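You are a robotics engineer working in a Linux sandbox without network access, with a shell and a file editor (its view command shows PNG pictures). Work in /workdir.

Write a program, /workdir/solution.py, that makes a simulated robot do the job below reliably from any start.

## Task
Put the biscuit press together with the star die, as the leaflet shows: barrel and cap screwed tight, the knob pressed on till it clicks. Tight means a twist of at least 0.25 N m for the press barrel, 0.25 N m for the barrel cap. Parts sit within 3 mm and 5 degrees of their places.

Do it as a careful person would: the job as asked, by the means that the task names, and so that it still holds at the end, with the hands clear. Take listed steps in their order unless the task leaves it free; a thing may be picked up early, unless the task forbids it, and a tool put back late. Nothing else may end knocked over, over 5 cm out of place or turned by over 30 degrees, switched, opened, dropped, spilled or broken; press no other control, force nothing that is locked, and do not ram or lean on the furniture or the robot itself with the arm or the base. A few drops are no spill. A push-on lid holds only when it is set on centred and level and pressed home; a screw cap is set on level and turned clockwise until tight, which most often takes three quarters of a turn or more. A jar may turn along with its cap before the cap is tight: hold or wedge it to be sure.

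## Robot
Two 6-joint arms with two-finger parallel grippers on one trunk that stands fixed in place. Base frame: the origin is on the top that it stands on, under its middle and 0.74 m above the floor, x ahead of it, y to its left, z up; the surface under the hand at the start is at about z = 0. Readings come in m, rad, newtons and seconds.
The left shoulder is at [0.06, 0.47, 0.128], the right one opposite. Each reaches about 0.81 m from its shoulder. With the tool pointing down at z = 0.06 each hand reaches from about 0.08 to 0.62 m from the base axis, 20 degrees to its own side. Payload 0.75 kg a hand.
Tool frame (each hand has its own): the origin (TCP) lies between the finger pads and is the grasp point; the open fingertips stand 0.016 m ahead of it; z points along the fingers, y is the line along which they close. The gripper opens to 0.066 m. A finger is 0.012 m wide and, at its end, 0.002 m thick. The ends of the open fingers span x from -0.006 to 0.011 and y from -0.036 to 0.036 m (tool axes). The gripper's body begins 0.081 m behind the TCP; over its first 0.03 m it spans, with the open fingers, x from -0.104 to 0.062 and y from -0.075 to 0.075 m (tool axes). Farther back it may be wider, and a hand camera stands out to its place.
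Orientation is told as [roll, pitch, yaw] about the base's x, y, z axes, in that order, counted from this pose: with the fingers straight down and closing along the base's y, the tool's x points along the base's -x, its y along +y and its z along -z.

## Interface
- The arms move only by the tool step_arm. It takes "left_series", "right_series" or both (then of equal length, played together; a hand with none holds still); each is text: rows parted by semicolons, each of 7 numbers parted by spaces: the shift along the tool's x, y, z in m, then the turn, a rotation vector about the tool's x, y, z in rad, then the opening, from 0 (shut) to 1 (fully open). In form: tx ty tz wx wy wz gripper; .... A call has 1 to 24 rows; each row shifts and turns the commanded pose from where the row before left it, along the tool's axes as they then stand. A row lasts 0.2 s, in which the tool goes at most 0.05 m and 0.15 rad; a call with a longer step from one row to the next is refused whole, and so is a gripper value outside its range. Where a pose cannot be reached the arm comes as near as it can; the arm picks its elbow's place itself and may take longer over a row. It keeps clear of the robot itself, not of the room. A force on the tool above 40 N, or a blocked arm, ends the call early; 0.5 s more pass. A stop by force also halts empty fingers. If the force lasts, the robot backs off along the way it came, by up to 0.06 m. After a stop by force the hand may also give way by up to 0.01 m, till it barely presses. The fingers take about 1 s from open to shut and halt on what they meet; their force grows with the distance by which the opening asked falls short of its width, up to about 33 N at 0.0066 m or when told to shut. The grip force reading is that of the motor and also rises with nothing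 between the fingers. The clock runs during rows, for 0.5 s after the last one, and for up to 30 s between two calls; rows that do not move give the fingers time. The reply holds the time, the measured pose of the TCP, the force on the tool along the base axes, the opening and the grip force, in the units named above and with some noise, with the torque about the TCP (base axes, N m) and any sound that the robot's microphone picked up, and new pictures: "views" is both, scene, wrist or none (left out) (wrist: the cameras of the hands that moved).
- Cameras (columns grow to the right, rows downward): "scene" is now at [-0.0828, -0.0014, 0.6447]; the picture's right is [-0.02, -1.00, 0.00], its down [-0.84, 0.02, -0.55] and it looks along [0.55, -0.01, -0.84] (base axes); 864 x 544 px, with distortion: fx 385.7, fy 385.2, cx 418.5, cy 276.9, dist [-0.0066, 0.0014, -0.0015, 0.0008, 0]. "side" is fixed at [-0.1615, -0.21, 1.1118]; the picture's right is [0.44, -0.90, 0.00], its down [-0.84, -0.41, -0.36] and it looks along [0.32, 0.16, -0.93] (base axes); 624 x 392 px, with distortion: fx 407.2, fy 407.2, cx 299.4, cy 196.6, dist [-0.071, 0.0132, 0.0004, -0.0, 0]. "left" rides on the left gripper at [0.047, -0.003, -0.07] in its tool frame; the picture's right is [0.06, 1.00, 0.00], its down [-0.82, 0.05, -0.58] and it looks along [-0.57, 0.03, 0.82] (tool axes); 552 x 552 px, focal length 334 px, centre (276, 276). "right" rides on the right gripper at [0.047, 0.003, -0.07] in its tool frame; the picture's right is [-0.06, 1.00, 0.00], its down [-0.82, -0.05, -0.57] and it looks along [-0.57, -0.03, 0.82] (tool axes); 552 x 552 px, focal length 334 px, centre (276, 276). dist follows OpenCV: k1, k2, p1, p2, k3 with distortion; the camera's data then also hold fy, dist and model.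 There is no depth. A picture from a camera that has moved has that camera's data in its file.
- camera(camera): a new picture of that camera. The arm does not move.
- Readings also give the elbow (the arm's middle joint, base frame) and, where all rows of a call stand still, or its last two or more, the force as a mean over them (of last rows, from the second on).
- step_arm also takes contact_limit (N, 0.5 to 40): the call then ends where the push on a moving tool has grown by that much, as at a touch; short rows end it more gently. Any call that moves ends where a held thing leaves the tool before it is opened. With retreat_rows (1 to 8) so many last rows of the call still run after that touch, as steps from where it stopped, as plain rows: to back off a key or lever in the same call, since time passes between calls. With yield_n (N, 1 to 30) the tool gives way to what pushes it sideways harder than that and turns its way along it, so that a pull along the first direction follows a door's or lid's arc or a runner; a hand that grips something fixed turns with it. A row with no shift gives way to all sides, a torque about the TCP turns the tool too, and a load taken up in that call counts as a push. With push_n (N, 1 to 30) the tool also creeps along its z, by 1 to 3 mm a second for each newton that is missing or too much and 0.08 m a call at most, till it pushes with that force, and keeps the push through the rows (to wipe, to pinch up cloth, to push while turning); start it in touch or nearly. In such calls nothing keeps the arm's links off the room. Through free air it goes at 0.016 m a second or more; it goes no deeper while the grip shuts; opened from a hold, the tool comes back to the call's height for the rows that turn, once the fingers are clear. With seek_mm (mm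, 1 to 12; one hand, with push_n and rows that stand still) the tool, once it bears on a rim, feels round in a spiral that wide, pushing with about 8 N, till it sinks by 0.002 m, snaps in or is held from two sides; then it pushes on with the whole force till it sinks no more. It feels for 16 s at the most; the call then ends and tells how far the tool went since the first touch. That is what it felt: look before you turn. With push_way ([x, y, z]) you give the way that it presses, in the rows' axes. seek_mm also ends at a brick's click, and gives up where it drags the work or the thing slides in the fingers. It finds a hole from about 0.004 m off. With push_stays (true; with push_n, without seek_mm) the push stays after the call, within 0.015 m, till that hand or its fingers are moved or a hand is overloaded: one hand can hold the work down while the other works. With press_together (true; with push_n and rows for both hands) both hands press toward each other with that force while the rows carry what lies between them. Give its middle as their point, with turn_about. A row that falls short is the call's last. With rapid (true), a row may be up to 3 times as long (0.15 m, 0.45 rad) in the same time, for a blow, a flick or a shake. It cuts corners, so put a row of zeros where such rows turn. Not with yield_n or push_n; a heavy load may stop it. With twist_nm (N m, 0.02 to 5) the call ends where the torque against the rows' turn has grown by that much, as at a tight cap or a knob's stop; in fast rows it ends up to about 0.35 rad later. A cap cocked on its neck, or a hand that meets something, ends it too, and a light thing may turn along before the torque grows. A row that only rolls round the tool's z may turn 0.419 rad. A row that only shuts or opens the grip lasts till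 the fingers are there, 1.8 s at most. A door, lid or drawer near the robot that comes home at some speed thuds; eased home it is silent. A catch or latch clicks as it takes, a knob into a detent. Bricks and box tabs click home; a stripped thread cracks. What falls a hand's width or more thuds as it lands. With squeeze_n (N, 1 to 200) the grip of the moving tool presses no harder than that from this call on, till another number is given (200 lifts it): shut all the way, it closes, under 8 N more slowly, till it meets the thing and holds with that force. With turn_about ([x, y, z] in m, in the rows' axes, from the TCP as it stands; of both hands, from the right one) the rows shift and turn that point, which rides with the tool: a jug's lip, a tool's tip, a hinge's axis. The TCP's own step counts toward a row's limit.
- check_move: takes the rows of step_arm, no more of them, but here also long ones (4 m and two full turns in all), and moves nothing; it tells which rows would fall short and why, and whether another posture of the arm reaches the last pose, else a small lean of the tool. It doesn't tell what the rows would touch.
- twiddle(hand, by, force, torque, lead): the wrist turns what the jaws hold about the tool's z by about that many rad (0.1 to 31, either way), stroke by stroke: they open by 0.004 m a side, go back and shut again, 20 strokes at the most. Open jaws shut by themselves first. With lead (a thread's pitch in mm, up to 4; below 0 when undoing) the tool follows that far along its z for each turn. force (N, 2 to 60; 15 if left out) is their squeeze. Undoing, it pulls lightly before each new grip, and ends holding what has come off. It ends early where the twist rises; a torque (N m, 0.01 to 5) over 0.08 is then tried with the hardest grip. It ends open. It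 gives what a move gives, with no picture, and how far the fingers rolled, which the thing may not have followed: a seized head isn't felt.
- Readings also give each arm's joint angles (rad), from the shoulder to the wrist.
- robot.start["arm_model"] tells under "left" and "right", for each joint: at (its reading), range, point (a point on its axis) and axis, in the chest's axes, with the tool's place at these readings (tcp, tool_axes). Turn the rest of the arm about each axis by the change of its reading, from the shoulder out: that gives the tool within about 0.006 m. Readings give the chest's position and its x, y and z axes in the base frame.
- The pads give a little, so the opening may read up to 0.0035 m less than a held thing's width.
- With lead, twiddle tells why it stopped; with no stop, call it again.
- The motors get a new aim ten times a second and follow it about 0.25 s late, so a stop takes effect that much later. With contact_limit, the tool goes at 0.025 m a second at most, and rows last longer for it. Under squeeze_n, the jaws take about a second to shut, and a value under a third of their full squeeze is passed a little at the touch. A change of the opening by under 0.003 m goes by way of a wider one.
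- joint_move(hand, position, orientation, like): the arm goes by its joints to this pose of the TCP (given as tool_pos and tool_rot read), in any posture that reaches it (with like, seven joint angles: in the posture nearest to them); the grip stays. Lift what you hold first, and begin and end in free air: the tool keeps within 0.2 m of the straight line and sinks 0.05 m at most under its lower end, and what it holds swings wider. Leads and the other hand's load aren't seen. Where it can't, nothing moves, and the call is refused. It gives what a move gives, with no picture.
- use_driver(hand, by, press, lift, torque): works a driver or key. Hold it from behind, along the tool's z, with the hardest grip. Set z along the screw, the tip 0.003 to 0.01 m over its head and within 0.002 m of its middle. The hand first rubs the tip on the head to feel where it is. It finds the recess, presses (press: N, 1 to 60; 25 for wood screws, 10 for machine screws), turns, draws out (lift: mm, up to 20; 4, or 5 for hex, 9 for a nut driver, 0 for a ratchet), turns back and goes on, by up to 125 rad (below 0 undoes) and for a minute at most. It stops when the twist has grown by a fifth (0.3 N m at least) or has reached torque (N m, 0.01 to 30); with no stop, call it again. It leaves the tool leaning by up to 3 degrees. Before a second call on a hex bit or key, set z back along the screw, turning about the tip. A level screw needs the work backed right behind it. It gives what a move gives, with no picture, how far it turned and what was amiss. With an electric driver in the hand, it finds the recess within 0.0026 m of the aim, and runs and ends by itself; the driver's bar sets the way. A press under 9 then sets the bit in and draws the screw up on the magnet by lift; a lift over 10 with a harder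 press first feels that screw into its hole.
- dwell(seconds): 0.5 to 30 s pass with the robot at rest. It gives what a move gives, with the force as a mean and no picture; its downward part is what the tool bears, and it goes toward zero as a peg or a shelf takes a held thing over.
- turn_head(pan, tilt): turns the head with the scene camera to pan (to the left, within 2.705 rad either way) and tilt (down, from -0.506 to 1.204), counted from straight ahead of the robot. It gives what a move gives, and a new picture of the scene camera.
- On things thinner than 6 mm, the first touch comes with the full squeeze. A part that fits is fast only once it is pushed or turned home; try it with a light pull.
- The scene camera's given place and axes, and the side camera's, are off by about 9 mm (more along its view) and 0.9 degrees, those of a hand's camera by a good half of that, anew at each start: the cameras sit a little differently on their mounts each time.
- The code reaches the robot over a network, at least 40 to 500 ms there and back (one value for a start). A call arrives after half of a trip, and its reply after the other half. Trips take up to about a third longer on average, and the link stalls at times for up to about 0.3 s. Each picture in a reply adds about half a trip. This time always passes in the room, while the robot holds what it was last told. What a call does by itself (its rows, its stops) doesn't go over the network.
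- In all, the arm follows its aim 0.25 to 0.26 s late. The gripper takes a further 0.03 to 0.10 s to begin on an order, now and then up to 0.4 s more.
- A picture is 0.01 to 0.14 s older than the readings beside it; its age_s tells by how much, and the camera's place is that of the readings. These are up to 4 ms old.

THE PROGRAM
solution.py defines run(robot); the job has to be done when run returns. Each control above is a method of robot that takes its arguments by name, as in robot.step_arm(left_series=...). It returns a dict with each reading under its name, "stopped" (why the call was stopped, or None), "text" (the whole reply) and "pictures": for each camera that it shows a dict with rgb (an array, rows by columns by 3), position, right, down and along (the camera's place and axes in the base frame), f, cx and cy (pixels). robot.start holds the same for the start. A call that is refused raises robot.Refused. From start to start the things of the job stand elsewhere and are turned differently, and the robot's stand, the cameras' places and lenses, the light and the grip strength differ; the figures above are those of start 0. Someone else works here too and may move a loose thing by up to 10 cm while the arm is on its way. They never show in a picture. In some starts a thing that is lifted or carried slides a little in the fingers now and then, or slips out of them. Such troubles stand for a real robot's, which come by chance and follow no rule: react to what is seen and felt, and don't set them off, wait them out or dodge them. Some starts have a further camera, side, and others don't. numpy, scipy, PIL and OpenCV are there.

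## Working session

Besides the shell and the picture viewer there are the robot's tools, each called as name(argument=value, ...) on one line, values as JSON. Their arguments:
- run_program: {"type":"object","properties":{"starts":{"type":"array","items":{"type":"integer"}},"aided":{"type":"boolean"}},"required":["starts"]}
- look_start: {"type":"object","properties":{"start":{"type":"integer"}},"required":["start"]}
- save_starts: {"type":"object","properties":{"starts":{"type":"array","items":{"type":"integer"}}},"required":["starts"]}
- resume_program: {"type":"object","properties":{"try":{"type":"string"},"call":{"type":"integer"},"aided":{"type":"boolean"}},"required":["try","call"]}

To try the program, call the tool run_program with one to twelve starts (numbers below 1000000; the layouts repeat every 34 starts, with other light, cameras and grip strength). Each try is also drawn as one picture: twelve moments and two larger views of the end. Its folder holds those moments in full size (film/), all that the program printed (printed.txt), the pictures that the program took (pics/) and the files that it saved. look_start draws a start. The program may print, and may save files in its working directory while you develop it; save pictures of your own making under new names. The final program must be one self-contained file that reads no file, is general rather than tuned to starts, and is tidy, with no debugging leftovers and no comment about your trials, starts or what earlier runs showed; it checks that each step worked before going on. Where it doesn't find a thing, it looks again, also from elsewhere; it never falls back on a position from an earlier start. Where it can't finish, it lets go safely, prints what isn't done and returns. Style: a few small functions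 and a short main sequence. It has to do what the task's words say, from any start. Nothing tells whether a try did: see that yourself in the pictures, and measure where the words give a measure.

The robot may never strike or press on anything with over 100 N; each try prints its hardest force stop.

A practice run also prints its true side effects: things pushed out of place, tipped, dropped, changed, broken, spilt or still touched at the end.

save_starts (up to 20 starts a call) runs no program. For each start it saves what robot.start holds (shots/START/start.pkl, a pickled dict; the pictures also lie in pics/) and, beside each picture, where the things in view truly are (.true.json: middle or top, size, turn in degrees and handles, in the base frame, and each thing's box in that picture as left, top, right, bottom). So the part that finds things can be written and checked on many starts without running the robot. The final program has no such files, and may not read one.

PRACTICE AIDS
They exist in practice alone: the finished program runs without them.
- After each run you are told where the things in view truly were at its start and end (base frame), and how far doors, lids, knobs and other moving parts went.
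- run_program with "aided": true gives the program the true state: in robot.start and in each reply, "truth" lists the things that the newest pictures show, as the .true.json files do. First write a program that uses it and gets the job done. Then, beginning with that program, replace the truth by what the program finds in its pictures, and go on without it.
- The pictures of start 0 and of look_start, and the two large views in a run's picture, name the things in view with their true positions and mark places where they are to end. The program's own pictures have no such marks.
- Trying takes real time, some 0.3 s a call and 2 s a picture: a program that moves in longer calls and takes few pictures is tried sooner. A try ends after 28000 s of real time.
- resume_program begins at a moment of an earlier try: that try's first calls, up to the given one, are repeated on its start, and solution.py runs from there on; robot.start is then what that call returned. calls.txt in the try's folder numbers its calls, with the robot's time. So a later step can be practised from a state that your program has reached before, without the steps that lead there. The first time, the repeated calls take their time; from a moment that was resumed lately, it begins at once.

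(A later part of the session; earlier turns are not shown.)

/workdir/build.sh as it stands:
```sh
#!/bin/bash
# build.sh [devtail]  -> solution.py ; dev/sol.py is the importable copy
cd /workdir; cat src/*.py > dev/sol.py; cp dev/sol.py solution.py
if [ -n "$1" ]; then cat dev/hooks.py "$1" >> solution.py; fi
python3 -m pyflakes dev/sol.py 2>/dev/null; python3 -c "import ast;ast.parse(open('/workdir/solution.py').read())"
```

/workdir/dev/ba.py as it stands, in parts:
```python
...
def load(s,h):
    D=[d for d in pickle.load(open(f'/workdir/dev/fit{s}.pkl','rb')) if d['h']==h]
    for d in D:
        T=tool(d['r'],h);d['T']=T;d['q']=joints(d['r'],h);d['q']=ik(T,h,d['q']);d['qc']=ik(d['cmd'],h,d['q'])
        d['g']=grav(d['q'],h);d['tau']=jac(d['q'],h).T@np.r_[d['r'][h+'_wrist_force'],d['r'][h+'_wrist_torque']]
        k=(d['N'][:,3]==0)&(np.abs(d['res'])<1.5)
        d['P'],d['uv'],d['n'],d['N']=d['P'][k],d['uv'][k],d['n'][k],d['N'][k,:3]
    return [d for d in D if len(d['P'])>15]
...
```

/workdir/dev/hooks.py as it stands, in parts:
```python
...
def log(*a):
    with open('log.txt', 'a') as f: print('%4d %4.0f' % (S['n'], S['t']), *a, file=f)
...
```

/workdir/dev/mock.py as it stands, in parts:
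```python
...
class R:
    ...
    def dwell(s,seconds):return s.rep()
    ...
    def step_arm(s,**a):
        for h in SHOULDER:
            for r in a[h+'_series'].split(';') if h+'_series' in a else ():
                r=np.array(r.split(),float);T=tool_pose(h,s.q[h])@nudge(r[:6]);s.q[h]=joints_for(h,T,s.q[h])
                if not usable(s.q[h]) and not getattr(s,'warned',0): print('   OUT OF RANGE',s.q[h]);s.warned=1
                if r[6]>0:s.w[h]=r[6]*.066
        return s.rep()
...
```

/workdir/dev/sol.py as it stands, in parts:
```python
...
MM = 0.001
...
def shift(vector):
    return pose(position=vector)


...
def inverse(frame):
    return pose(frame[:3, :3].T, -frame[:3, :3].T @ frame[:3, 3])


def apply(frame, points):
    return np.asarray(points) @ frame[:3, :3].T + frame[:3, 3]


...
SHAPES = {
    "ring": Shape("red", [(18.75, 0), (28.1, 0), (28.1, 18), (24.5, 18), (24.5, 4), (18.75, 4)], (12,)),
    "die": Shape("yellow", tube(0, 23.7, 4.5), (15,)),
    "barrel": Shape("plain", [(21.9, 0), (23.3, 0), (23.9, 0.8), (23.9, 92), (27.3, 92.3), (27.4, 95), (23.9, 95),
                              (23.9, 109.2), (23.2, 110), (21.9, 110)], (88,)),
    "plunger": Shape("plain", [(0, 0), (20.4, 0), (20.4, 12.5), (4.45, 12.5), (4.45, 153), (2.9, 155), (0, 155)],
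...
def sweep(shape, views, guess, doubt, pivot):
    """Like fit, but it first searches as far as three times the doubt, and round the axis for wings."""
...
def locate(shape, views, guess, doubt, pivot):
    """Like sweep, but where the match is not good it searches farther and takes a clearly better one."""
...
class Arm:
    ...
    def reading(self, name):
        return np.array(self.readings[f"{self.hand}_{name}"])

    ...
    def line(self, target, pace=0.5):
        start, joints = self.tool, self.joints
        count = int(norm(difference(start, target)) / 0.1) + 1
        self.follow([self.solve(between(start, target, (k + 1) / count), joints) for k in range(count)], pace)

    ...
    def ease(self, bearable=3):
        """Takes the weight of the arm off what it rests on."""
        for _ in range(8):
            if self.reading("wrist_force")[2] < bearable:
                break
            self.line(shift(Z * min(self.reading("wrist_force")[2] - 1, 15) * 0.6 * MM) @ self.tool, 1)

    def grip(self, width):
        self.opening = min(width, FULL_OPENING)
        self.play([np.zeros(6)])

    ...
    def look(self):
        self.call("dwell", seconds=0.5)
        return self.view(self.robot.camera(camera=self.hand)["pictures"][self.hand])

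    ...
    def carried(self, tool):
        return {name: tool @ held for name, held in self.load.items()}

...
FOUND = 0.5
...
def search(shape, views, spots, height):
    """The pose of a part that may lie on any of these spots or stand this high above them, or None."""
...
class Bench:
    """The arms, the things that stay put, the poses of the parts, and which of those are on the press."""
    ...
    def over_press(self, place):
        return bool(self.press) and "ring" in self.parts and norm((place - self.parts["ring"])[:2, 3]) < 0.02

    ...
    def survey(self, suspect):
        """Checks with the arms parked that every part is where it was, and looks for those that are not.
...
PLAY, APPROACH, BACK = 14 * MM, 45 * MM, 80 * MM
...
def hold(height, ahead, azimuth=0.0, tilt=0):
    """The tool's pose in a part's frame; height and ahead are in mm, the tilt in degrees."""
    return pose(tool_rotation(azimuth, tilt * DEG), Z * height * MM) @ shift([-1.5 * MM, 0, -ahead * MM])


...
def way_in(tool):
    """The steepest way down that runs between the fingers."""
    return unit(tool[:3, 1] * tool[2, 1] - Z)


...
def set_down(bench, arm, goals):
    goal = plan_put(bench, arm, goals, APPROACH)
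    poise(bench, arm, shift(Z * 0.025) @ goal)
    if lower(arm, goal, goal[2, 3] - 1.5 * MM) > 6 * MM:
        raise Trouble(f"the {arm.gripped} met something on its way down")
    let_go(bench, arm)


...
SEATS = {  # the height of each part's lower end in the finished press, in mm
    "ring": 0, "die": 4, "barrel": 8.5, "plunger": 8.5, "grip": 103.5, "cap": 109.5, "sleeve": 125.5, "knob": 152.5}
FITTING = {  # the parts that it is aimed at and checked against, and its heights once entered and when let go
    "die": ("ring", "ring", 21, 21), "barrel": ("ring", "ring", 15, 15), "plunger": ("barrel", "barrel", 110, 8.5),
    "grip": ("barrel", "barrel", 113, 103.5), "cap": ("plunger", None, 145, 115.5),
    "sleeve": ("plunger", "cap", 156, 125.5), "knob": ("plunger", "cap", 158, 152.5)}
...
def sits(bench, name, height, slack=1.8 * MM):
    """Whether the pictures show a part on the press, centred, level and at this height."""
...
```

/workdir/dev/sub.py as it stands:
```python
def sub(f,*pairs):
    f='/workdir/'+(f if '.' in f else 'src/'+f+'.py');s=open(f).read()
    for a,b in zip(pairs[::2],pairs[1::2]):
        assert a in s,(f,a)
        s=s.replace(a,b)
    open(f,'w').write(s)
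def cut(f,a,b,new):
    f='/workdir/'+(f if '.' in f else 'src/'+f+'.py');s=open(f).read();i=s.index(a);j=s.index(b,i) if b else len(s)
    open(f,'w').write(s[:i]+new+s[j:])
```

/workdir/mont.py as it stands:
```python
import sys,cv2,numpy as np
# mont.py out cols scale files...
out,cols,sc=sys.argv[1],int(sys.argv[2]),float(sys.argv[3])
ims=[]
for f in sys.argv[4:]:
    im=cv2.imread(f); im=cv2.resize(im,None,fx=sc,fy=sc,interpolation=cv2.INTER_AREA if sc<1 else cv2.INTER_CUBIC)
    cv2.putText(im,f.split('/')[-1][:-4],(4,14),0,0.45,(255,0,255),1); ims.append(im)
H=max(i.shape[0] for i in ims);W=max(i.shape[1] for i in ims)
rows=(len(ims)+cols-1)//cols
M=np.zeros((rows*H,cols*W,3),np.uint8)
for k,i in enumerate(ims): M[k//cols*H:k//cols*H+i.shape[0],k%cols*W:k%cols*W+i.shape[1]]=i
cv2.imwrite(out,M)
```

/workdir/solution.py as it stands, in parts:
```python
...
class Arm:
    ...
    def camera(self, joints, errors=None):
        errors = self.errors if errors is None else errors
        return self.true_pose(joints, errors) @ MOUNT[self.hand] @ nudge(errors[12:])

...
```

resume_program(try="059_start225", call=355, aided=true)

```text
start 225: the program ran to its end; ended at 381 s after 2 calls; force stops 0; side effects: none; picture: runs/060_start225/film.png
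truly, at the start (base frame, m): die ring middle [0.273, -0.094, 0.009], turned -147.0 degrees; star die middle [0.178, -0.285, 0.019], turned 90.0 degrees; plunger middle [0.224, 0.061, 0.086], turned 162.0 degrees; finger grip middle [0.288, -0.26, 0.019], turned -90.0 degrees; stop sleeve middle [0.118, -0.324, 0.012], turned -105.0 degrees; press barrel middle [0.115, -0.06, 0.055], turned 110.0 degrees; barrel cap middle [0.299, 0.002, 0.008], turned -98.0 degrees; plunger knob middle [0.17, 0.248, 0.015], turned -71.0 degrees; die board middle [0.238, -0.285, 0.008], turned -90.0 degrees; barrel board middle [0.238, 0.12, 0.004], turned -90.0 degrees; ribbon die middle [0.178, -0.36, 0.019], turned 90.0 degrees; press leaflet middle [0.501, -0.112, 0.133], turned -93.0 degrees; flower die middle [0.178, -0.21, 0.019], turned 90.0 degrees
truly, at the end (base frame, m): die ring middle [0.076, -0.038, 0.028], turned 0.0 degrees; star die middle [0.076, -0.037, 0.027], turned 3.0 degrees; plunger middle [0.224, 0.061, 0.086], turned 162.0 degrees; finger grip middle [0.288, -0.26, 0.019], turned -90.0 degrees; stop sleeve middle [0.118, -0.324, 0.012], turned -105.0 degrees; press barrel middle [0.074, 0.023, 0.028], turned 2.0 degrees; barrel cap middle [0.299, 0.002, 0.008], turned -98.0 degrees; plunger knob middle [0.17, 0.248, 0.015], turned -71.0 degrees; barrel board middle [0.238, 0.12, 0.004], turned -90.0 degrees; flower die middle [0.178, -0.21, 0.019], turned 90.0 degrees; die board middle [0.238, -0.285, 0.008], turned -90.0 degrees; press leaflet middle [0.501, -0.112, 0.133], turned -93.0 degrees; ribbon die middle [0.178, -0.36, 0.019], turned 90.0 degrees
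['t: 380.4', 'right_tool_pos: [0.1416, -0.0113, 0.1434]', 'right_tool_rot: [-0.037, 0.002, 0.246]', 'right_wrist_force: [0.0, -1.6, -4.4]', 'right_mean force: [0.21, -1.61, -4.39]', 'right_wrist_torque: [0.22, 0.04, 0.01]', 'right_width: 0.0662', 'right_gripper_force: 0.0', 'right_joint angles: [1.4, 0.414, 0.0, 1.278, -0.012, 1.485, 1.154]', 'right_elbow: [0.0863, -0.3008, 0.3781]', "right joints allow a turn about the tool's z of: [1.745, -4.189]"]
scene [('die ring', [0.075, -0.038, 0.028]), ('press barrel', [0.074, 0.023, 0.028])]
right [('die ring', [0.075, -0.038, 0.028]), ('press barrel', [0.074, 0.023, 0.028])]
```

resume_program(try="059_start225", call=352, aided=true)

```text
start 225: the program ran to its end; ended at 378 s after 2 calls; force stops 0; side effects: press barrel is still touched; picture: runs/061_start225/film.png
truly, at the start (base frame, m): die ring middle [0.273, -0.094, 0.009], turned -147.0 degrees; star die middle [0.178, -0.285, 0.019], turned 90.0 degrees; plunger middle [0.224, 0.061, 0.086], turned 162.0 degrees; finger grip middle [0.288, -0.26, 0.019], turned -90.0 degrees; stop sleeve middle [0.118, -0.324, 0.012], turned -105.0 degrees; press barrel middle [0.115, -0.06, 0.055], turned 110.0 degrees; barrel cap middle [0.299, 0.002, 0.008], turned -98.0 degrees; plunger knob middle [0.17, 0.248, 0.015], turned -71.0 degrees; die board middle [0.238, -0.285, 0.008], turned -90.0 degrees; barrel board middle [0.238, 0.12, 0.004], turned -90.0 degrees; ribbon die middle [0.178, -0.36, 0.019], turned 90.0 degrees; press leaflet middle [0.501, -0.112, 0.133], turned -93.0 degrees; flower die middle [0.178, -0.21, 0.019], turned 90.0 degrees
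truly, at the end (base frame, m): die ring middle [0.139, -0.011, 0.009], turned -131.0 degrees; star die middle [0.138, -0.012, 0.007], turned 95.0 degrees; plunger middle [0.224, 0.061, 0.086], turned 162.0 degrees; finger grip middle [0.288, -0.26, 0.019], turned -90.0 degrees; stop sleeve middle [0.118, -0.324, 0.012], turned -105.0 degrees; press barrel middle [0.139, -0.011, 0.07], turned 111.0 degrees; barrel cap middle [0.299, 0.002, 0.008], turned -98.0 degrees; plunger knob middle [0.17, 0.248, 0.015], turned -71.0 degrees; barrel board middle [0.238, 0.12, 0.004], turned -90.0 degrees; flower die middle [0.178, -0.21, 0.019], turned 90.0 degrees; die board middle [0.238, -0.285, 0.008], turned -90.0 degrees; ribbon die middle [0.178, -0.36, 0.019], turned 90.0 degrees; press leaflet middle [0.501, -0.112, 0.133], turned -93.0 degrees
['t: 377.5', 'right_tool_pos: [0.1412, -0.01, 0.1112]', 'right_tool_rot: [-0.004, -0.009, 0.246]', 'right_wrist_force: [-0.6, -1.0, 1.4]', 'right_wrist_torque: [0.43, -0.05, 0.0]', 'right_width: 0.0528', 'right_gripper_force: 32.9', 'right_joint angles: [1.4, 0.414, 0.0, 1.386, -0.009, 1.342, 1.155]', 'right_elbow: [0.0923, -0.297, 0.3812]', "right joints allow a turn about the tool's z of: [1.745, -4.189]"]
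scene [('die ring', [0.139, -0.011, 0.009]), ('press barrel', [0.139, -0.011, 0.07])]
right [('die ring', [0.139, -0.011, 0.009]), ('press barrel', [0.139, -0.011, 0.07])]
```

resume_program(try="059_start225", call=353, aided=true)

```text
start 225: the program ran to its end; ended at 379 s after 2 calls; force stops 0; side effects: none; picture: runs/062_start225/film.png
truly, at the start (base frame, m): die ring middle [0.273, -0.094, 0.009], turned -147.0 degrees; star die middle [0.178, -0.285, 0.019], turned 90.0 degrees; plunger middle [0.224, 0.061, 0.086], turned 162.0 degrees; finger grip middle [0.288, -0.26, 0.019], turned -90.0 degrees; stop sleeve middle [0.118, -0.324, 0.012], turned -105.0 degrees; press barrel middle [0.115, -0.06, 0.055], turned 110.0 degrees; barrel cap middle [0.299, 0.002, 0.008], turned -98.0 degrees; plunger knob middle [0.17, 0.248, 0.015], turned -71.0 degrees; die board middle [0.238, -0.285, 0.008], turned -90.0 degrees; barrel board middle [0.238, 0.12, 0.004], turned -90.0 degrees; ribbon die middle [0.178, -0.36, 0.019], turned 90.0 degrees; press leaflet middle [0.501, -0.112, 0.133], turned -93.0 degrees; flower die middle [0.178, -0.21, 0.019], turned 90.0 degrees
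truly, at the end (base frame, m): die ring middle [0.141, -0.017, 0.009], turned -131.0 degrees; star die middle [0.14, -0.018, 0.007], turned 95.0 degrees; plunger middle [0.224, 0.061, 0.086], turned 162.0 degrees; finger grip middle [0.288, -0.26, 0.019], turned -90.0 degrees; stop sleeve middle [0.118, -0.324, 0.012], turned -105.0 degrees; press barrel middle [0.141, -0.017, 0.07], turned 111.0 degrees; barrel cap middle [0.299, 0.002, 0.008], turned -98.0 degrees; plunger knob middle [0.17, 0.248, 0.015], turned -71.0 degrees; barrel board middle [0.238, 0.12, 0.004], turned -90.0 degrees; flower die middle [0.178, -0.21, 0.019], turned 90.0 degrees; die board middle [0.238, -0.285, 0.008], turned -90.0 degrees; ribbon die middle [0.178, -0.36, 0.019], turned 90.0 degrees; press leaflet middle [0.501, -0.112, 0.133], turned -93.0 degrees
['t: 378.5', 'right_tool_pos: [0.1411, -0.0102, 0.111]', 'right_tool_rot: [-0.003, -0.007, 0.246]', 'right_wrist_force: [-0.4, 0.2, 0.6]', 'right_mean force: [-0.19, -0.13, 0.48]', 'right_wrist_torque: [0.07, -0.02, 0.0]', 'right_width: 0.0662', 'right_gripper_force: 0.0', 'right_joint angles: [1.4, 0.414, 0.0, 1.386, -0.009, 1.344, 1.155]', 'right_elbow: [0.0863, -0.3008, 0.3781]', "right joints allow a turn about the tool's z of: [1.745, -4.189]"]
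scene [('die ring', [0.141, -0.017, 0.009]), ('press barrel', [0.141, -0.017, 0.07])]
right [('die ring', [0.141, -0.017, 0.009]), ('press barrel', [0.141, -0.017, 0.07])]
```

```bash
cd /workdir && cp dev/final_058.py solution.py; ls runs/061_start225/pics runs/062_start225/pics | tr '\n' ' '; python3 mont.py v/m225b.png 2 1.4 $(ls runs/061_start225/pics/*right.png | tail -1) $(ls runs/062_start225/pics/*right.png | tail -1)
```

```text
runs/061_start225/pics: 393_scene.json 393_scene.png 394_right.json 394_right.png  runs/062_start225/pics: 395_scene.json 395_scene.png 396_right.json 396_right.png 
```

View /workdir/v/m225b.png

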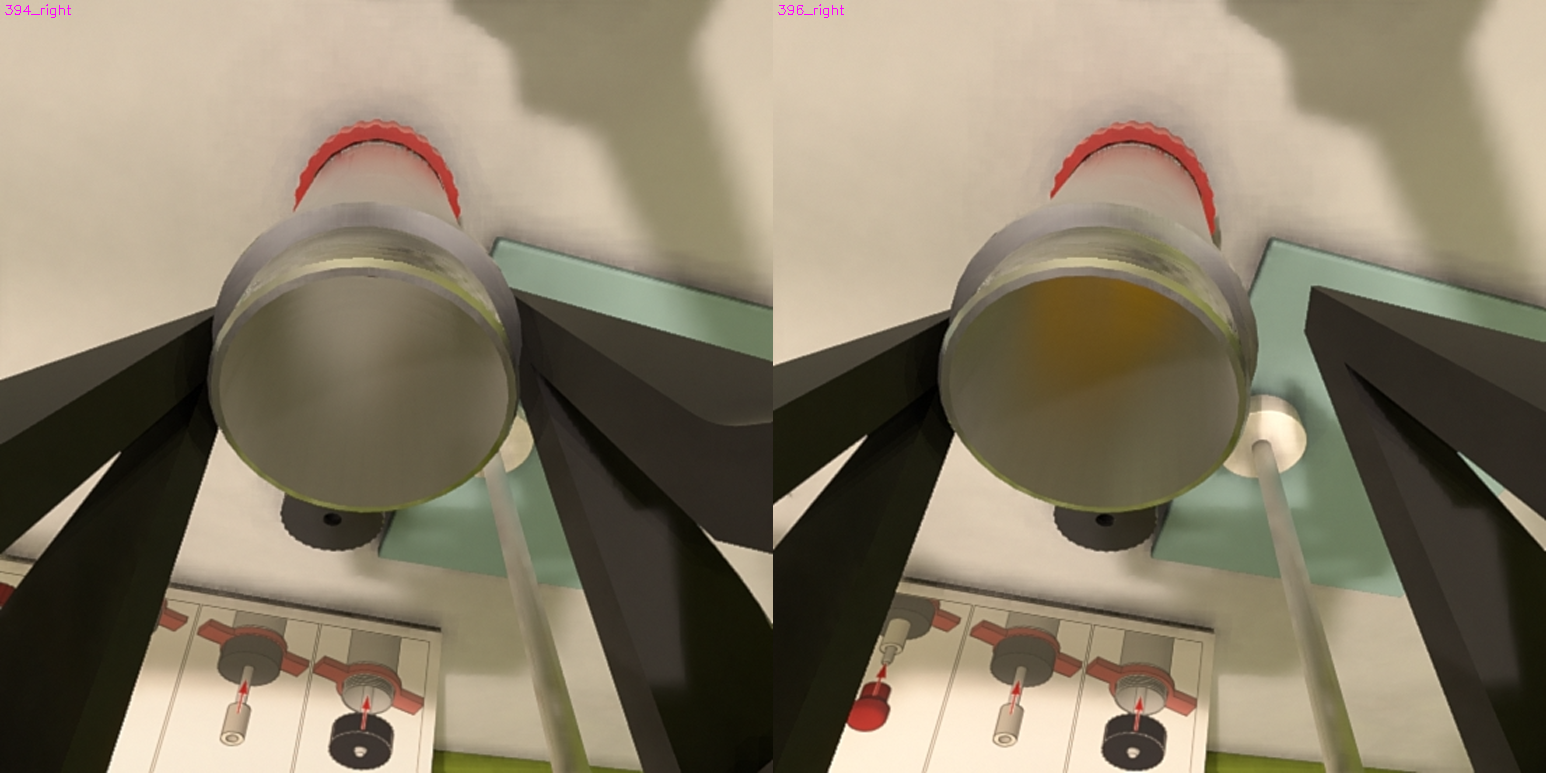

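```bash
cd /workdir && cat > dev/peek.py <<'E'


_whole = run
def run(robot):
    if robot.start["t"] == 0:
        return _whole(robot)
    def tell(tag, r0):
        r = robot.camera(camera="right")
        print(tag, r["right_tool_pos"], r["right_tool_rot"][:2], r["right_wrist_force"], r["right_wrist_torque"], r0.get("heard"), [(t["name"][-4:], t["centre"]) for t in r.get("truth", []) if t["name"] in ("die ring", "press barrel")])
    tell("dwell", robot.dwell(seconds=2))
    for k in range(2):
        tell("side", robot.step_arm(right_series="0 -0.003 0 0 0 0 1"))
    for k in range(6):
        tell("up", robot.step_arm(right_series="0 0 -0.008 0 0 0 1"))
E
cat dev/final_058.py dev/peek.py > solution.py
```

```text
(no output)
```

resume_program(try="059_start225", call=353, aided=true)

```text
start 225: the program crashed; ended at 381 s after 2 calls; force stops 0; side effects: none; picture: runs/063_start225/film.png
truly, at the start (base frame, m): die ring middle [0.273, -0.094, 0.009], turned -147.0 degrees; star die middle [0.178, -0.285, 0.019], turned 90.0 degrees; plunger middle [0.224, 0.061, 0.086], turned 162.0 degrees; finger grip middle [0.288, -0.26, 0.019], turned -90.0 degrees; stop sleeve middle [0.118, -0.324, 0.012], turned -105.0 degrees; press barrel middle [0.115, -0.06, 0.055], turned 110.0 degrees; barrel cap middle [0.299, 0.002, 0.008], turned -98.0 degrees; plunger knob middle [0.17, 0.248, 0.015], turned -71.0 degrees; die board middle [0.238, -0.285, 0.008], turned -90.0 degrees; barrel board middle [0.238, 0.12, 0.004], turned -90.0 degrees; ribbon die middle [0.178, -0.36, 0.019], turned 90.0 degrees; press leaflet middle [0.501, -0.112, 0.133], turned -93.0 degrees; flower die middle [0.178, -0.21, 0.019], turned 90.0 degrees
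truly, at the end (base frame, m): die ring middle [0.141, -0.017, 0.009], turned -131.0 degrees; star die middle [0.14, -0.018, 0.007], turned 95.0 degrees; plunger middle [0.224, 0.061, 0.086], turned 162.0 degrees; finger grip middle [0.288, -0.26, 0.019], turned -90.0 degrees; stop sleeve middle [0.118, -0.324, 0.012], turned -105.0 degrees; press barrel middle [0.141, -0.017, 0.07], turned 111.0 degrees; barrel cap middle [0.299, 0.002, 0.008], turned -98.0 degrees; plunger knob middle [0.17, 0.248, 0.015], turned -71.0 degrees; barrel board middle [0.238, 0.12, 0.004], turned -90.0 degrees; flower die middle [0.178, -0.21, 0.019], turned 90.0 degrees; die board middle [0.238, -0.285, 0.008], turned -90.0 degrees; ribbon die middle [0.178, -0.36, 0.019], turned 90.0 degrees; press leaflet middle [0.501, -0.112, 0.133], turned -93.0 degrees
Traceback (most recent call last):
  File "solution.py", line 1765, in run
    tell("dwell", robot.dwell(seconds=2))
    ~~~~^^^^^^^^^^^^^^^^^^^^^^^^^^^^^^^^^
  File "solution.py", line 1764, in tell
    print(tag, r["right_tool_pos"], r["right_tool_rot"][:2], r["right_wrist_force"], r["right_wrist_torque"], r0.get("heard"), [(t["name"][-4:], t["centre"]) for t in r.get("truth", []) if t["name"] in ("die ring", "press barrel")])
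               ~^^^^^^^^^^^^^^^^^^
KeyError: 'right_tool_pos'
```

```bash
cd /workdir && cp dev/final_058.py solution.py
```

```text
(no output)
```

```bash
cd /workdir && sed -i 's/ r\["right_/ r0["right_/g' dev/peek.py && cat dev/final_058.py dev/peek.py > solution.py
```

```text
(no output)
```

resume_program(try="059_start225", call=353, aided=true)

```text
start 225: the program ran to its end; ended at 388 s after 18 calls; force stops 0; side effects: none; picture: runs/064_start225/film.png
truly, at the start (base frame, m): die ring middle [0.273, -0.094, 0.009], turned -147.0 degrees; star die middle [0.178, -0.285, 0.019], turned 90.0 degrees; plunger middle [0.224, 0.061, 0.086], turned 162.0 degrees; finger grip middle [0.288, -0.26, 0.019], turned -90.0 degrees; stop sleeve middle [0.118, -0.324, 0.012], turned -105.0 degrees; press barrel middle [0.115, -0.06, 0.055], turned 110.0 degrees; barrel cap middle [0.299, 0.002, 0.008], turned -98.0 degrees; plunger knob middle [0.17, 0.248, 0.015], turned -71.0 degrees; die board middle [0.238, -0.285, 0.008], turned -90.0 degrees; barrel board middle [0.238, 0.12, 0.004], turned -90.0 degrees; ribbon die middle [0.178, -0.36, 0.019], turned 90.0 degrees; press leaflet middle [0.501, -0.112, 0.133], turned -93.0 degrees; flower die middle [0.178, -0.21, 0.019], turned 90.0 degrees
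truly, at the end (base frame, m): die ring middle [0.141, -0.017, 0.009], turned -131.0 degrees; star die middle [0.14, -0.018, 0.007], turned 95.0 degrees; plunger middle [0.224, 0.061, 0.086], turned 162.0 degrees; finger grip middle [0.288, -0.26, 0.019], turned -90.0 degrees; stop sleeve middle [0.118, -0.324, 0.012], turned -105.0 degrees; press barrel middle [0.141, -0.017, 0.07], turned 111.0 degrees; barrel cap middle [0.299, 0.002, 0.008], turned -98.0 degrees; plunger knob middle [0.17, 0.248, 0.015], turned -71.0 degrees; barrel board middle [0.238, 0.12, 0.004], turned -90.0 degrees; flower die middle [0.178, -0.21, 0.019], turned 90.0 degrees; die board middle [0.238, -0.285, 0.008], turned -90.0 degrees; ribbon die middle [0.178, -0.36, 0.019], turned 90.0 degrees; press leaflet middle [0.501, -0.112, 0.133], turned -93.0 degrees
dwell [0.1412, -0.0104, 0.1108] [-0.005, -0.007] [0.0, 0.0, 0.8] [0.05, -0.05, 0.0] None [('ring', [0.141, -0.017, 0.009]), ('rrel', [0.141, -0.017, 0.07])]
side [0.1414, -0.0125, 0.1086] [-0.012, -0.005] [1.3, 6.9, 0.9] [-0.08, 0.04, -0.01] None [('ring', [0.141, -0.017, 0.009]), ('rrel', [0.141, -0.017, 0.07])]
side [0.142, -0.0159, 0.1052] [-0.024, -0.004] [1.3, 9.1, 1.8] [-0.16, 0.06, 0.0] None [('ring', [0.141, -0.017, 0.009]), ('rrel', [0.141, -0.017, 0.07])]
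up [0.1418, -0.0185, 0.1054] [-0.036, 0.002] [-0.6, -1.0, -4.9] [0.22, 0.01, 0.02] None [('ring', [0.141, -0.017, 0.009]), ('rrel', [0.141, -0.017, 0.07])]
up [0.1418, -0.0191, 0.1118] [-0.04, 0.004] [-0.1, 0.1, -4.0] [0.17, -0.01, 0.0] None [('ring', [0.141, -0.017, 0.009]), ('rrel', [0.141, -0.017, 0.07])]
up [0.1416, -0.0183, 0.1189] [-0.04, 0.004] [0.4, -0.6, -4.5] [0.22, 0.02, 0.0] None [('ring', [0.141, -0.017, 0.009]), ('rrel', [0.141, -0.017, 0.07])]
up [0.1415, -0.0185, 0.1273] [-0.04, 0.004] [-0.2, -0.3, -6.3] [0.19, 0.01, -0.03] None [('ring', [0.141, -0.017, 0.009]), ('rrel', [0.141, -0.017, 0.07])]
up [0.142, -0.0175, 0.1364] [-0.04, 0.004] [1.0, 0.4, -4.6] [0.17, -0.01, -0.04] None [('ring', [0.141, -0.017, 0.009]), ('rrel', [0.141, -0.017, 0.07])]
up [0.1417, -0.0178, 0.1435] [-0.04, 0.004] [0.3, 0.0, -4.9] [0.2, -0.02, 0.01] None [('ring', [0.141, -0.017, 0.009]), ('rrel', [0.141, -0.017, 0.07])]
```

```bash
cd /workdir && cp dev/final_058.py solution.py
```

```text
(no output)
```

```bash
cd /workdir; sed -n '120,200p' dev/hooks.py | cut -c1-260; python3 - <<'E'
import glob,re,collections,numpy as np
D=collections.defaultdict(list)
for f in sorted(glob.glob('/workdir/runs/0[45]*/log.txt')):
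    if '/049' in f: continue
    L=open(f).read().split('\n'); held=None
    for i,l in enumerate(L):
        m=re.search(r'measure (\w+)',l)
        if m: held=m.group(1)
        if re.search(r'grip (left|right) w .* gf 0',l) and held:
            for l2 in L[i+1:i+6]:
                m=re.search(r'sight (\w+) .* moved \[([^\]]*)\]',l2)
                if m:
                    v=np.array(m.group(2).split(),float); D[held].append((round(float(np.hypot(*v[:2])),1),f.split('/')[3],l2[:9])); break
                if 'j5' in l2 or 'grip' in l2: break
            held=None
for k,v in D.items():
    a=np.array([x[0] for x in v]); print(k,len(v),np.percentile(a,[50,90,97]).round(1),sorted(v)[-5:])
E
```

```text
def _loud(self, *a):
    _init(self, *a)
    if 'can_move' not in [f.name for f in traceback.extract_stack()]: log('!!!! TROUBLE', a[0], [f.name for f in traceback.extract_stack()[-7:-1] if f.name not in ('_', '<lambda>')])
Trouble.__init__ = _loud
@wrap(G, 'attempt')
def _(old, b, step, *a):
    S['bench'] = b; k = next(i for i, s in enumerate(STEPS) if s[1:] == (step, *a))
    if k == 0 and b.robot.start['t'] > 0:
        f = glob.glob('/workdir/runs/%s*/ck_*_%s.pkl' % tuple(open('/workdir/dev/resume.txt').read().split()))[-1]; k, S['n'], state, arms, pics = pickle.load(open(f, 'rb')); log('resumed', f)
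        vars(b).update(state); [vars(x).update(s) for x, s in zip(b.arms, arms)]
        b.robot.start['pictures'] = {h: {**p, 'rgb': np.zeros((552, 552, 3), np.uint8)} for h, p in pics.items()}
        del sys._getframe(2).f_locals['left'][:k]; return
    log('STEP', k - 1, STEPS[k][0], 'cpu %.0f' % time.process_time())
    if k:
        b.arms[0].call('dwell', seconds=.5)
        state = {n: v for n, v in vars(b).items() if n not in ('robot', 'arms')}; arms = [{n: v for n, v in vars(x).items() if n not in ('robot', 'readings')} for x in b.arms]
        pickle.dump((k - 1, S['n'], state, arms, {h: {**b.robot.start['pictures'][h], 'rgb': None} for h in SHOULDER}), open('ck_%.1f_%d.pkl' % (S['t'], S['n']), 'wb')); log('checkpoint call', S['n'])
    return old(b, step, *a)
@wrap(G, 'run')
def _(old, robot):
    try: old(Proxy(robot))
    except Exception: log(traceback.format_exc()); raise
    log('END cpu %.0f' % time.process_time())
_run = run
def run(robot): _run(robot)
@wrap(Arm, 'admits')
def _(old, arm, T):
    r = old(arm, T)
    if not r: log('    not admitted', arm.hand, arm.solve(T))
    return r
die 64 [1.5 6.5 7.4] [(7.3, '040_start57', ' 281  438'), (7.3, '042_start57', ' 228  358'), (7.3, '050_start130', ' 307  378'), (7.9, '042_start47', ' 235  286'), (8.9, '040_start62', ' 289  396')]
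barrel 137 [0.8 2.1 4.8] [(4.8, '040_start62', ' 161  237'), (5.4, '042_start48', ' 357  417'), (5.5, '040_start62', ' 476  706'), (9.1, '042_start48', ' 478  572'), (19.7, '042_start59', ' 300  373')]
plunger 74 [0.5 1.5 1.9] [(1.7, '042_start57', ' 501  812'), (1.7, '047_start56', ' 521  619'), (2.0, '050_start117', ' 564  738'), (2.2, '042_start48', ' 735  899'), (13.4, '040_start45', ' 607  876')]
grip 61 [0.6 1.6 1.9] [(1.7, '046_start81', ' 593  699'), (1.7, '050_start127', ' 588  757'), (1.9, '047_start58', ' 585  738'), (1.9, '050_start114', ' 646  768'), (1.9, '058_start1047', ' 601  714')]
cap 64 [2.  6.  9.8] [(7.2, '047_start81', ' 679  782'), (7.7, '046_start44', ' 679 1057'), (9.8, '042_start47', ' 765  946'), (10.1, '058_start1047', ' 685  808'), (11.7, '040_start41', ' 624  768')]
sleeve 69 [0.4 1.2 2.4] [(1.6, '047_start81', '1001 1165'), (2.2, '045_start47', ' 177  214'), (2.4, '047_start81', ' 940 1104'), (3.3, '046_start81', '1066 1248'), (4.9, '040_start41', ' 902 1125')]
knob 65 [0.6 2.6 4.6] [(3.4, '040_start65', '1031 1415'), (3.7, '040_start63', '1003 1328'), (4.5, '044_start50', '1130 1326'), (5.6, '042_start50', '1060 1222'), (11.7, '040_start41', ' 975 1199')]
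ring 62 [0.4 2.7 3. ] [(2.9, '042_start66', ' 164  205'), (2.9, '050_start127', ' 160  205'), (2.9, '058_start1047', ' 165  186'), (3.2, '048_start80', ' 223  259'), (3.3, '047_start67', ' 222  280')]
```

```bash
cd /workdir && python3 - <<'E'
import sys; sys.path.insert(0,'dev')
from sub import sub, cut
cut('j_moves','def let_go(','def set_down(','''def clear_flange(arm, place, held):
    """Centres the open fingers on the barrel, whose flange they would catch if it stood against one of them."""
    place, share = sweep(SHAPES["barrel"], [arm.look()], place, RELEASED, arm.tool @ shift(Z * 8 * MM))
    aside = apply(inverse(arm.tool) @ place @ inverse(held), Z * 8 * MM)[1]
    if share > FOUND and abs(aside) > 2.5 * MM:
        arm.line(shift(Z * 3 * MM) @ arm.tool @ shift(Y * aside))


def let_go(bench, arm, rise=APPROACH):
    arm.ease()
    bench.parts.update(arm.carried(arm.tool))
    load, arm.load = arm.load, {}
    arm.grip(arm.reading("width") + PLAY)
    if "barrel" in load:
        clear_flange(arm, bench.parts["barrel"], load["barrel"])
    arm.line(shift(-way_in(arm.tool) * rise) @ arm.tool)


''')
sub('j_moves','''LOOSE = np''','''RELEASED = np.array([0.001, 0.0025, 0.001, 0.02, 0.02, 0.01])
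LOOSE = np''')
sub('k_steps','''    resting = SEATS[name] if name == "die" else FITTING[name][3]
''','''    resting = SEATS[name] if name == "die" else FITTING[name][3]
    bench.press = [other for other in bench.press if other != name]
''','''    bench.survey(None if cramped else part)
''','''    if part == "ring" and bench.press[-1:] == ["die"] and bench.lodged("barrel"):
        bench.press.append("barrel")  # its thread has caught, so the ring is wherever the barrel is
    bench.survey(None if cramped else part)
''','''    if not (name in bench.parts and bench.over_press(bench.parts[name]) and sits(bench, name, resting)):''',
'''    if not (bench.lodged(name) and sits(bench, name, resting)):''')
sub('h_bench','''    def record(self''','''    def lodged(self, name):
        return name in self.parts and self.over_press(self.parts[name])

    def record(self''','''        lodged = [name for name in loose if name in self.parts and self.over_press(self.parts[name])]
''','''        lodged = list(filter(self.lodged, loose))
''')
E
./build.sh; awk 'length>120' solution.py | wc -l
cat > dev/peek.py <<'E'


_whole = run
def run(robot):
    if robot.start["t"] == 0:
        return _whole(robot)
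    b = Bench(robot); arm = b.arms[1]; arm.opening = 0
    arm.load = {"barrel": inverse(hold(93.5, 3))}
    v = arm.look()
    place, share = locate(SHAPES["barrel"], [v], arm.tool @ arm.held, np.array([.003] * 3 + [.02] * 3), arm.tool)
    arm.load = {"barrel": inverse(arm.tool) @ place}; print(share, arm.held[:3, 3].round(4))
    old = sweep
    def loud(*a):
        r = old(*a); print("sweep", r[1], (r[0] - a[2])[:3, 3].round(4)); return r
    globals()["sweep"] = loud
    let_go(b, arm)
    r = robot.camera(camera="scene")
    print(arm.reading("tool_pos"))
E
cat dev/sol.py dev/peek.py > solution.py
```

```text
0
```

resume_program(try="059_start225", call=352, aided=true)

```text
start 225: the program ran to its end; ended at 383 s after 8 calls; force stops 0; side effects: none; picture: runs/065_start225/film.png
truly, at the start (base frame, m): die ring middle [0.273, -0.094, 0.009], turned -147.0 degrees; star die middle [0.178, -0.285, 0.019], turned 90.0 degrees; plunger middle [0.224, 0.061, 0.086], turned 162.0 degrees; finger grip middle [0.288, -0.26, 0.019], turned -90.0 degrees; stop sleeve middle [0.118, -0.324, 0.012], turned -105.0 degrees; press barrel middle [0.115, -0.06, 0.055], turned 110.0 degrees; barrel cap middle [0.299, 0.002, 0.008], turned -98.0 degrees; plunger knob middle [0.17, 0.248, 0.015], turned -71.0 degrees; die board middle [0.238, -0.285, 0.008], turned -90.0 degrees; barrel board middle [0.238, 0.12, 0.004], turned -90.0 degrees; ribbon die middle [0.178, -0.36, 0.019], turned 90.0 degrees; press leaflet middle [0.501, -0.112, 0.133], turned -93.0 degrees; flower die middle [0.178, -0.21, 0.019], turned 90.0 degrees
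truly, at the end (base frame, m): die ring middle [0.141, -0.017, 0.009], turned -131.0 degrees; star die middle [0.14, -0.018, 0.007], turned 95.0 degrees; plunger middle [0.224, 0.061, 0.086], turned 162.0 degrees; finger grip middle [0.288, -0.26, 0.019], turned -90.0 degrees; stop sleeve middle [0.118, -0.324, 0.012], turned -105.0 degrees; press barrel middle [0.141, -0.017, 0.07], turned 111.0 degrees; barrel cap middle [0.299, 0.002, 0.008], turned -98.0 degrees; plunger knob middle [0.17, 0.248, 0.015], turned -71.0 degrees; barrel board middle [0.238, 0.12, 0.004], turned -90.0 degrees; flower die middle [0.178, -0.21, 0.019], turned 90.0 degrees; die board middle [0.238, -0.285, 0.008], turned -90.0 degrees; ribbon die middle [0.178, -0.36, 0.019], turned 90.0 degrees; press leaflet middle [0.501, -0.112, 0.133], turned -93.0 degrees
0.8626977886663134 [ 0.0023 -0.003   0.0967]
sweep 0.8494205302398847 [ 0.0012 -0.0057 -0.0002]
[ 0.1424 -0.0181  0.1448]
```

```bash
cd /workdir && ./build.sh; cat dev/drop.py
```

```text
# recovery test: lets chosen parts fall while they are carried
K = int(os.getcwd().split('start')[-1]); RNG = np.random.default_rng(K)
ALL = ['ring', 'die', 'barrel', 'plunger', 'grip', 'cap', 'sleeve', 'knob']
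DROP = {ALL[(K + d) % 8]: int(RNG.integers(1, 11)) for d in (0, 3, 6)}
@wrap(Arm, 'call')
def _(old, arm, control, *a, **k):
    if arm.load and arm.gripped in DROP and control in ('joint_move', 'step_arm') and arm.opening == 0:
        name = arm.gripped; DROP[name] -= 1
        if DROP[name] < 0:
            del DROP[name]; log('!!!! DROP', name, show(arm.tool @ arm.held), [f.name for f in traceback.extract_stack()[-12:-1] if f.name not in ('_', '<lambda>')])
            arm.grip(arm.reading('width') + .012); arm.grip(0)
            if control == 'step_arm': raise Trouble('the held thing left the tool')
    return old(arm, control, *a, **k)
```

```bash
cd /workdir && cat src/*.py | cmp - solution.py && echo same; wc -l solution.py; cat build.sh; cat dev/sum.sh; ls
```

```text
same
1772 solution.py
#!/bin/bash
# build.sh [devtail]  -> solution.py ; dev/sol.py is the importable copy
cd /workdir; cat src/*.py > dev/sol.py; cp dev/sol.py solution.py
if [ -n "$1" ]; then cat dev/hooks.py "$1" >> solution.py; fi
python3 -m pyflakes dev/sol.py 2>/dev/null; python3 -c "import ast;ast.parse(open('/workdir/solution.py').read())"
#!/bin/bash
# sum.sh RUN : short summary of each start
for d in /workdir/runs/$1_start*; do echo "== $(basename $d) $(grep -c STEP $d/log.txt) steps; $(tail -1 $d/log.txt | cut -c1-60)"; grep "TROUBLE\|FALSE\|leant\|False\|SEEK\|Traceback\|REFUSED\|not there\|route m 0.00\|route m -\|thud\|left the\|slip" $d/log.txt | cut -c1-${2:-170} | head -${3:-14}; done
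build.sh
dev
lay.py
mont.py
pics
runs
shots
solution.py
src
start0
v
```

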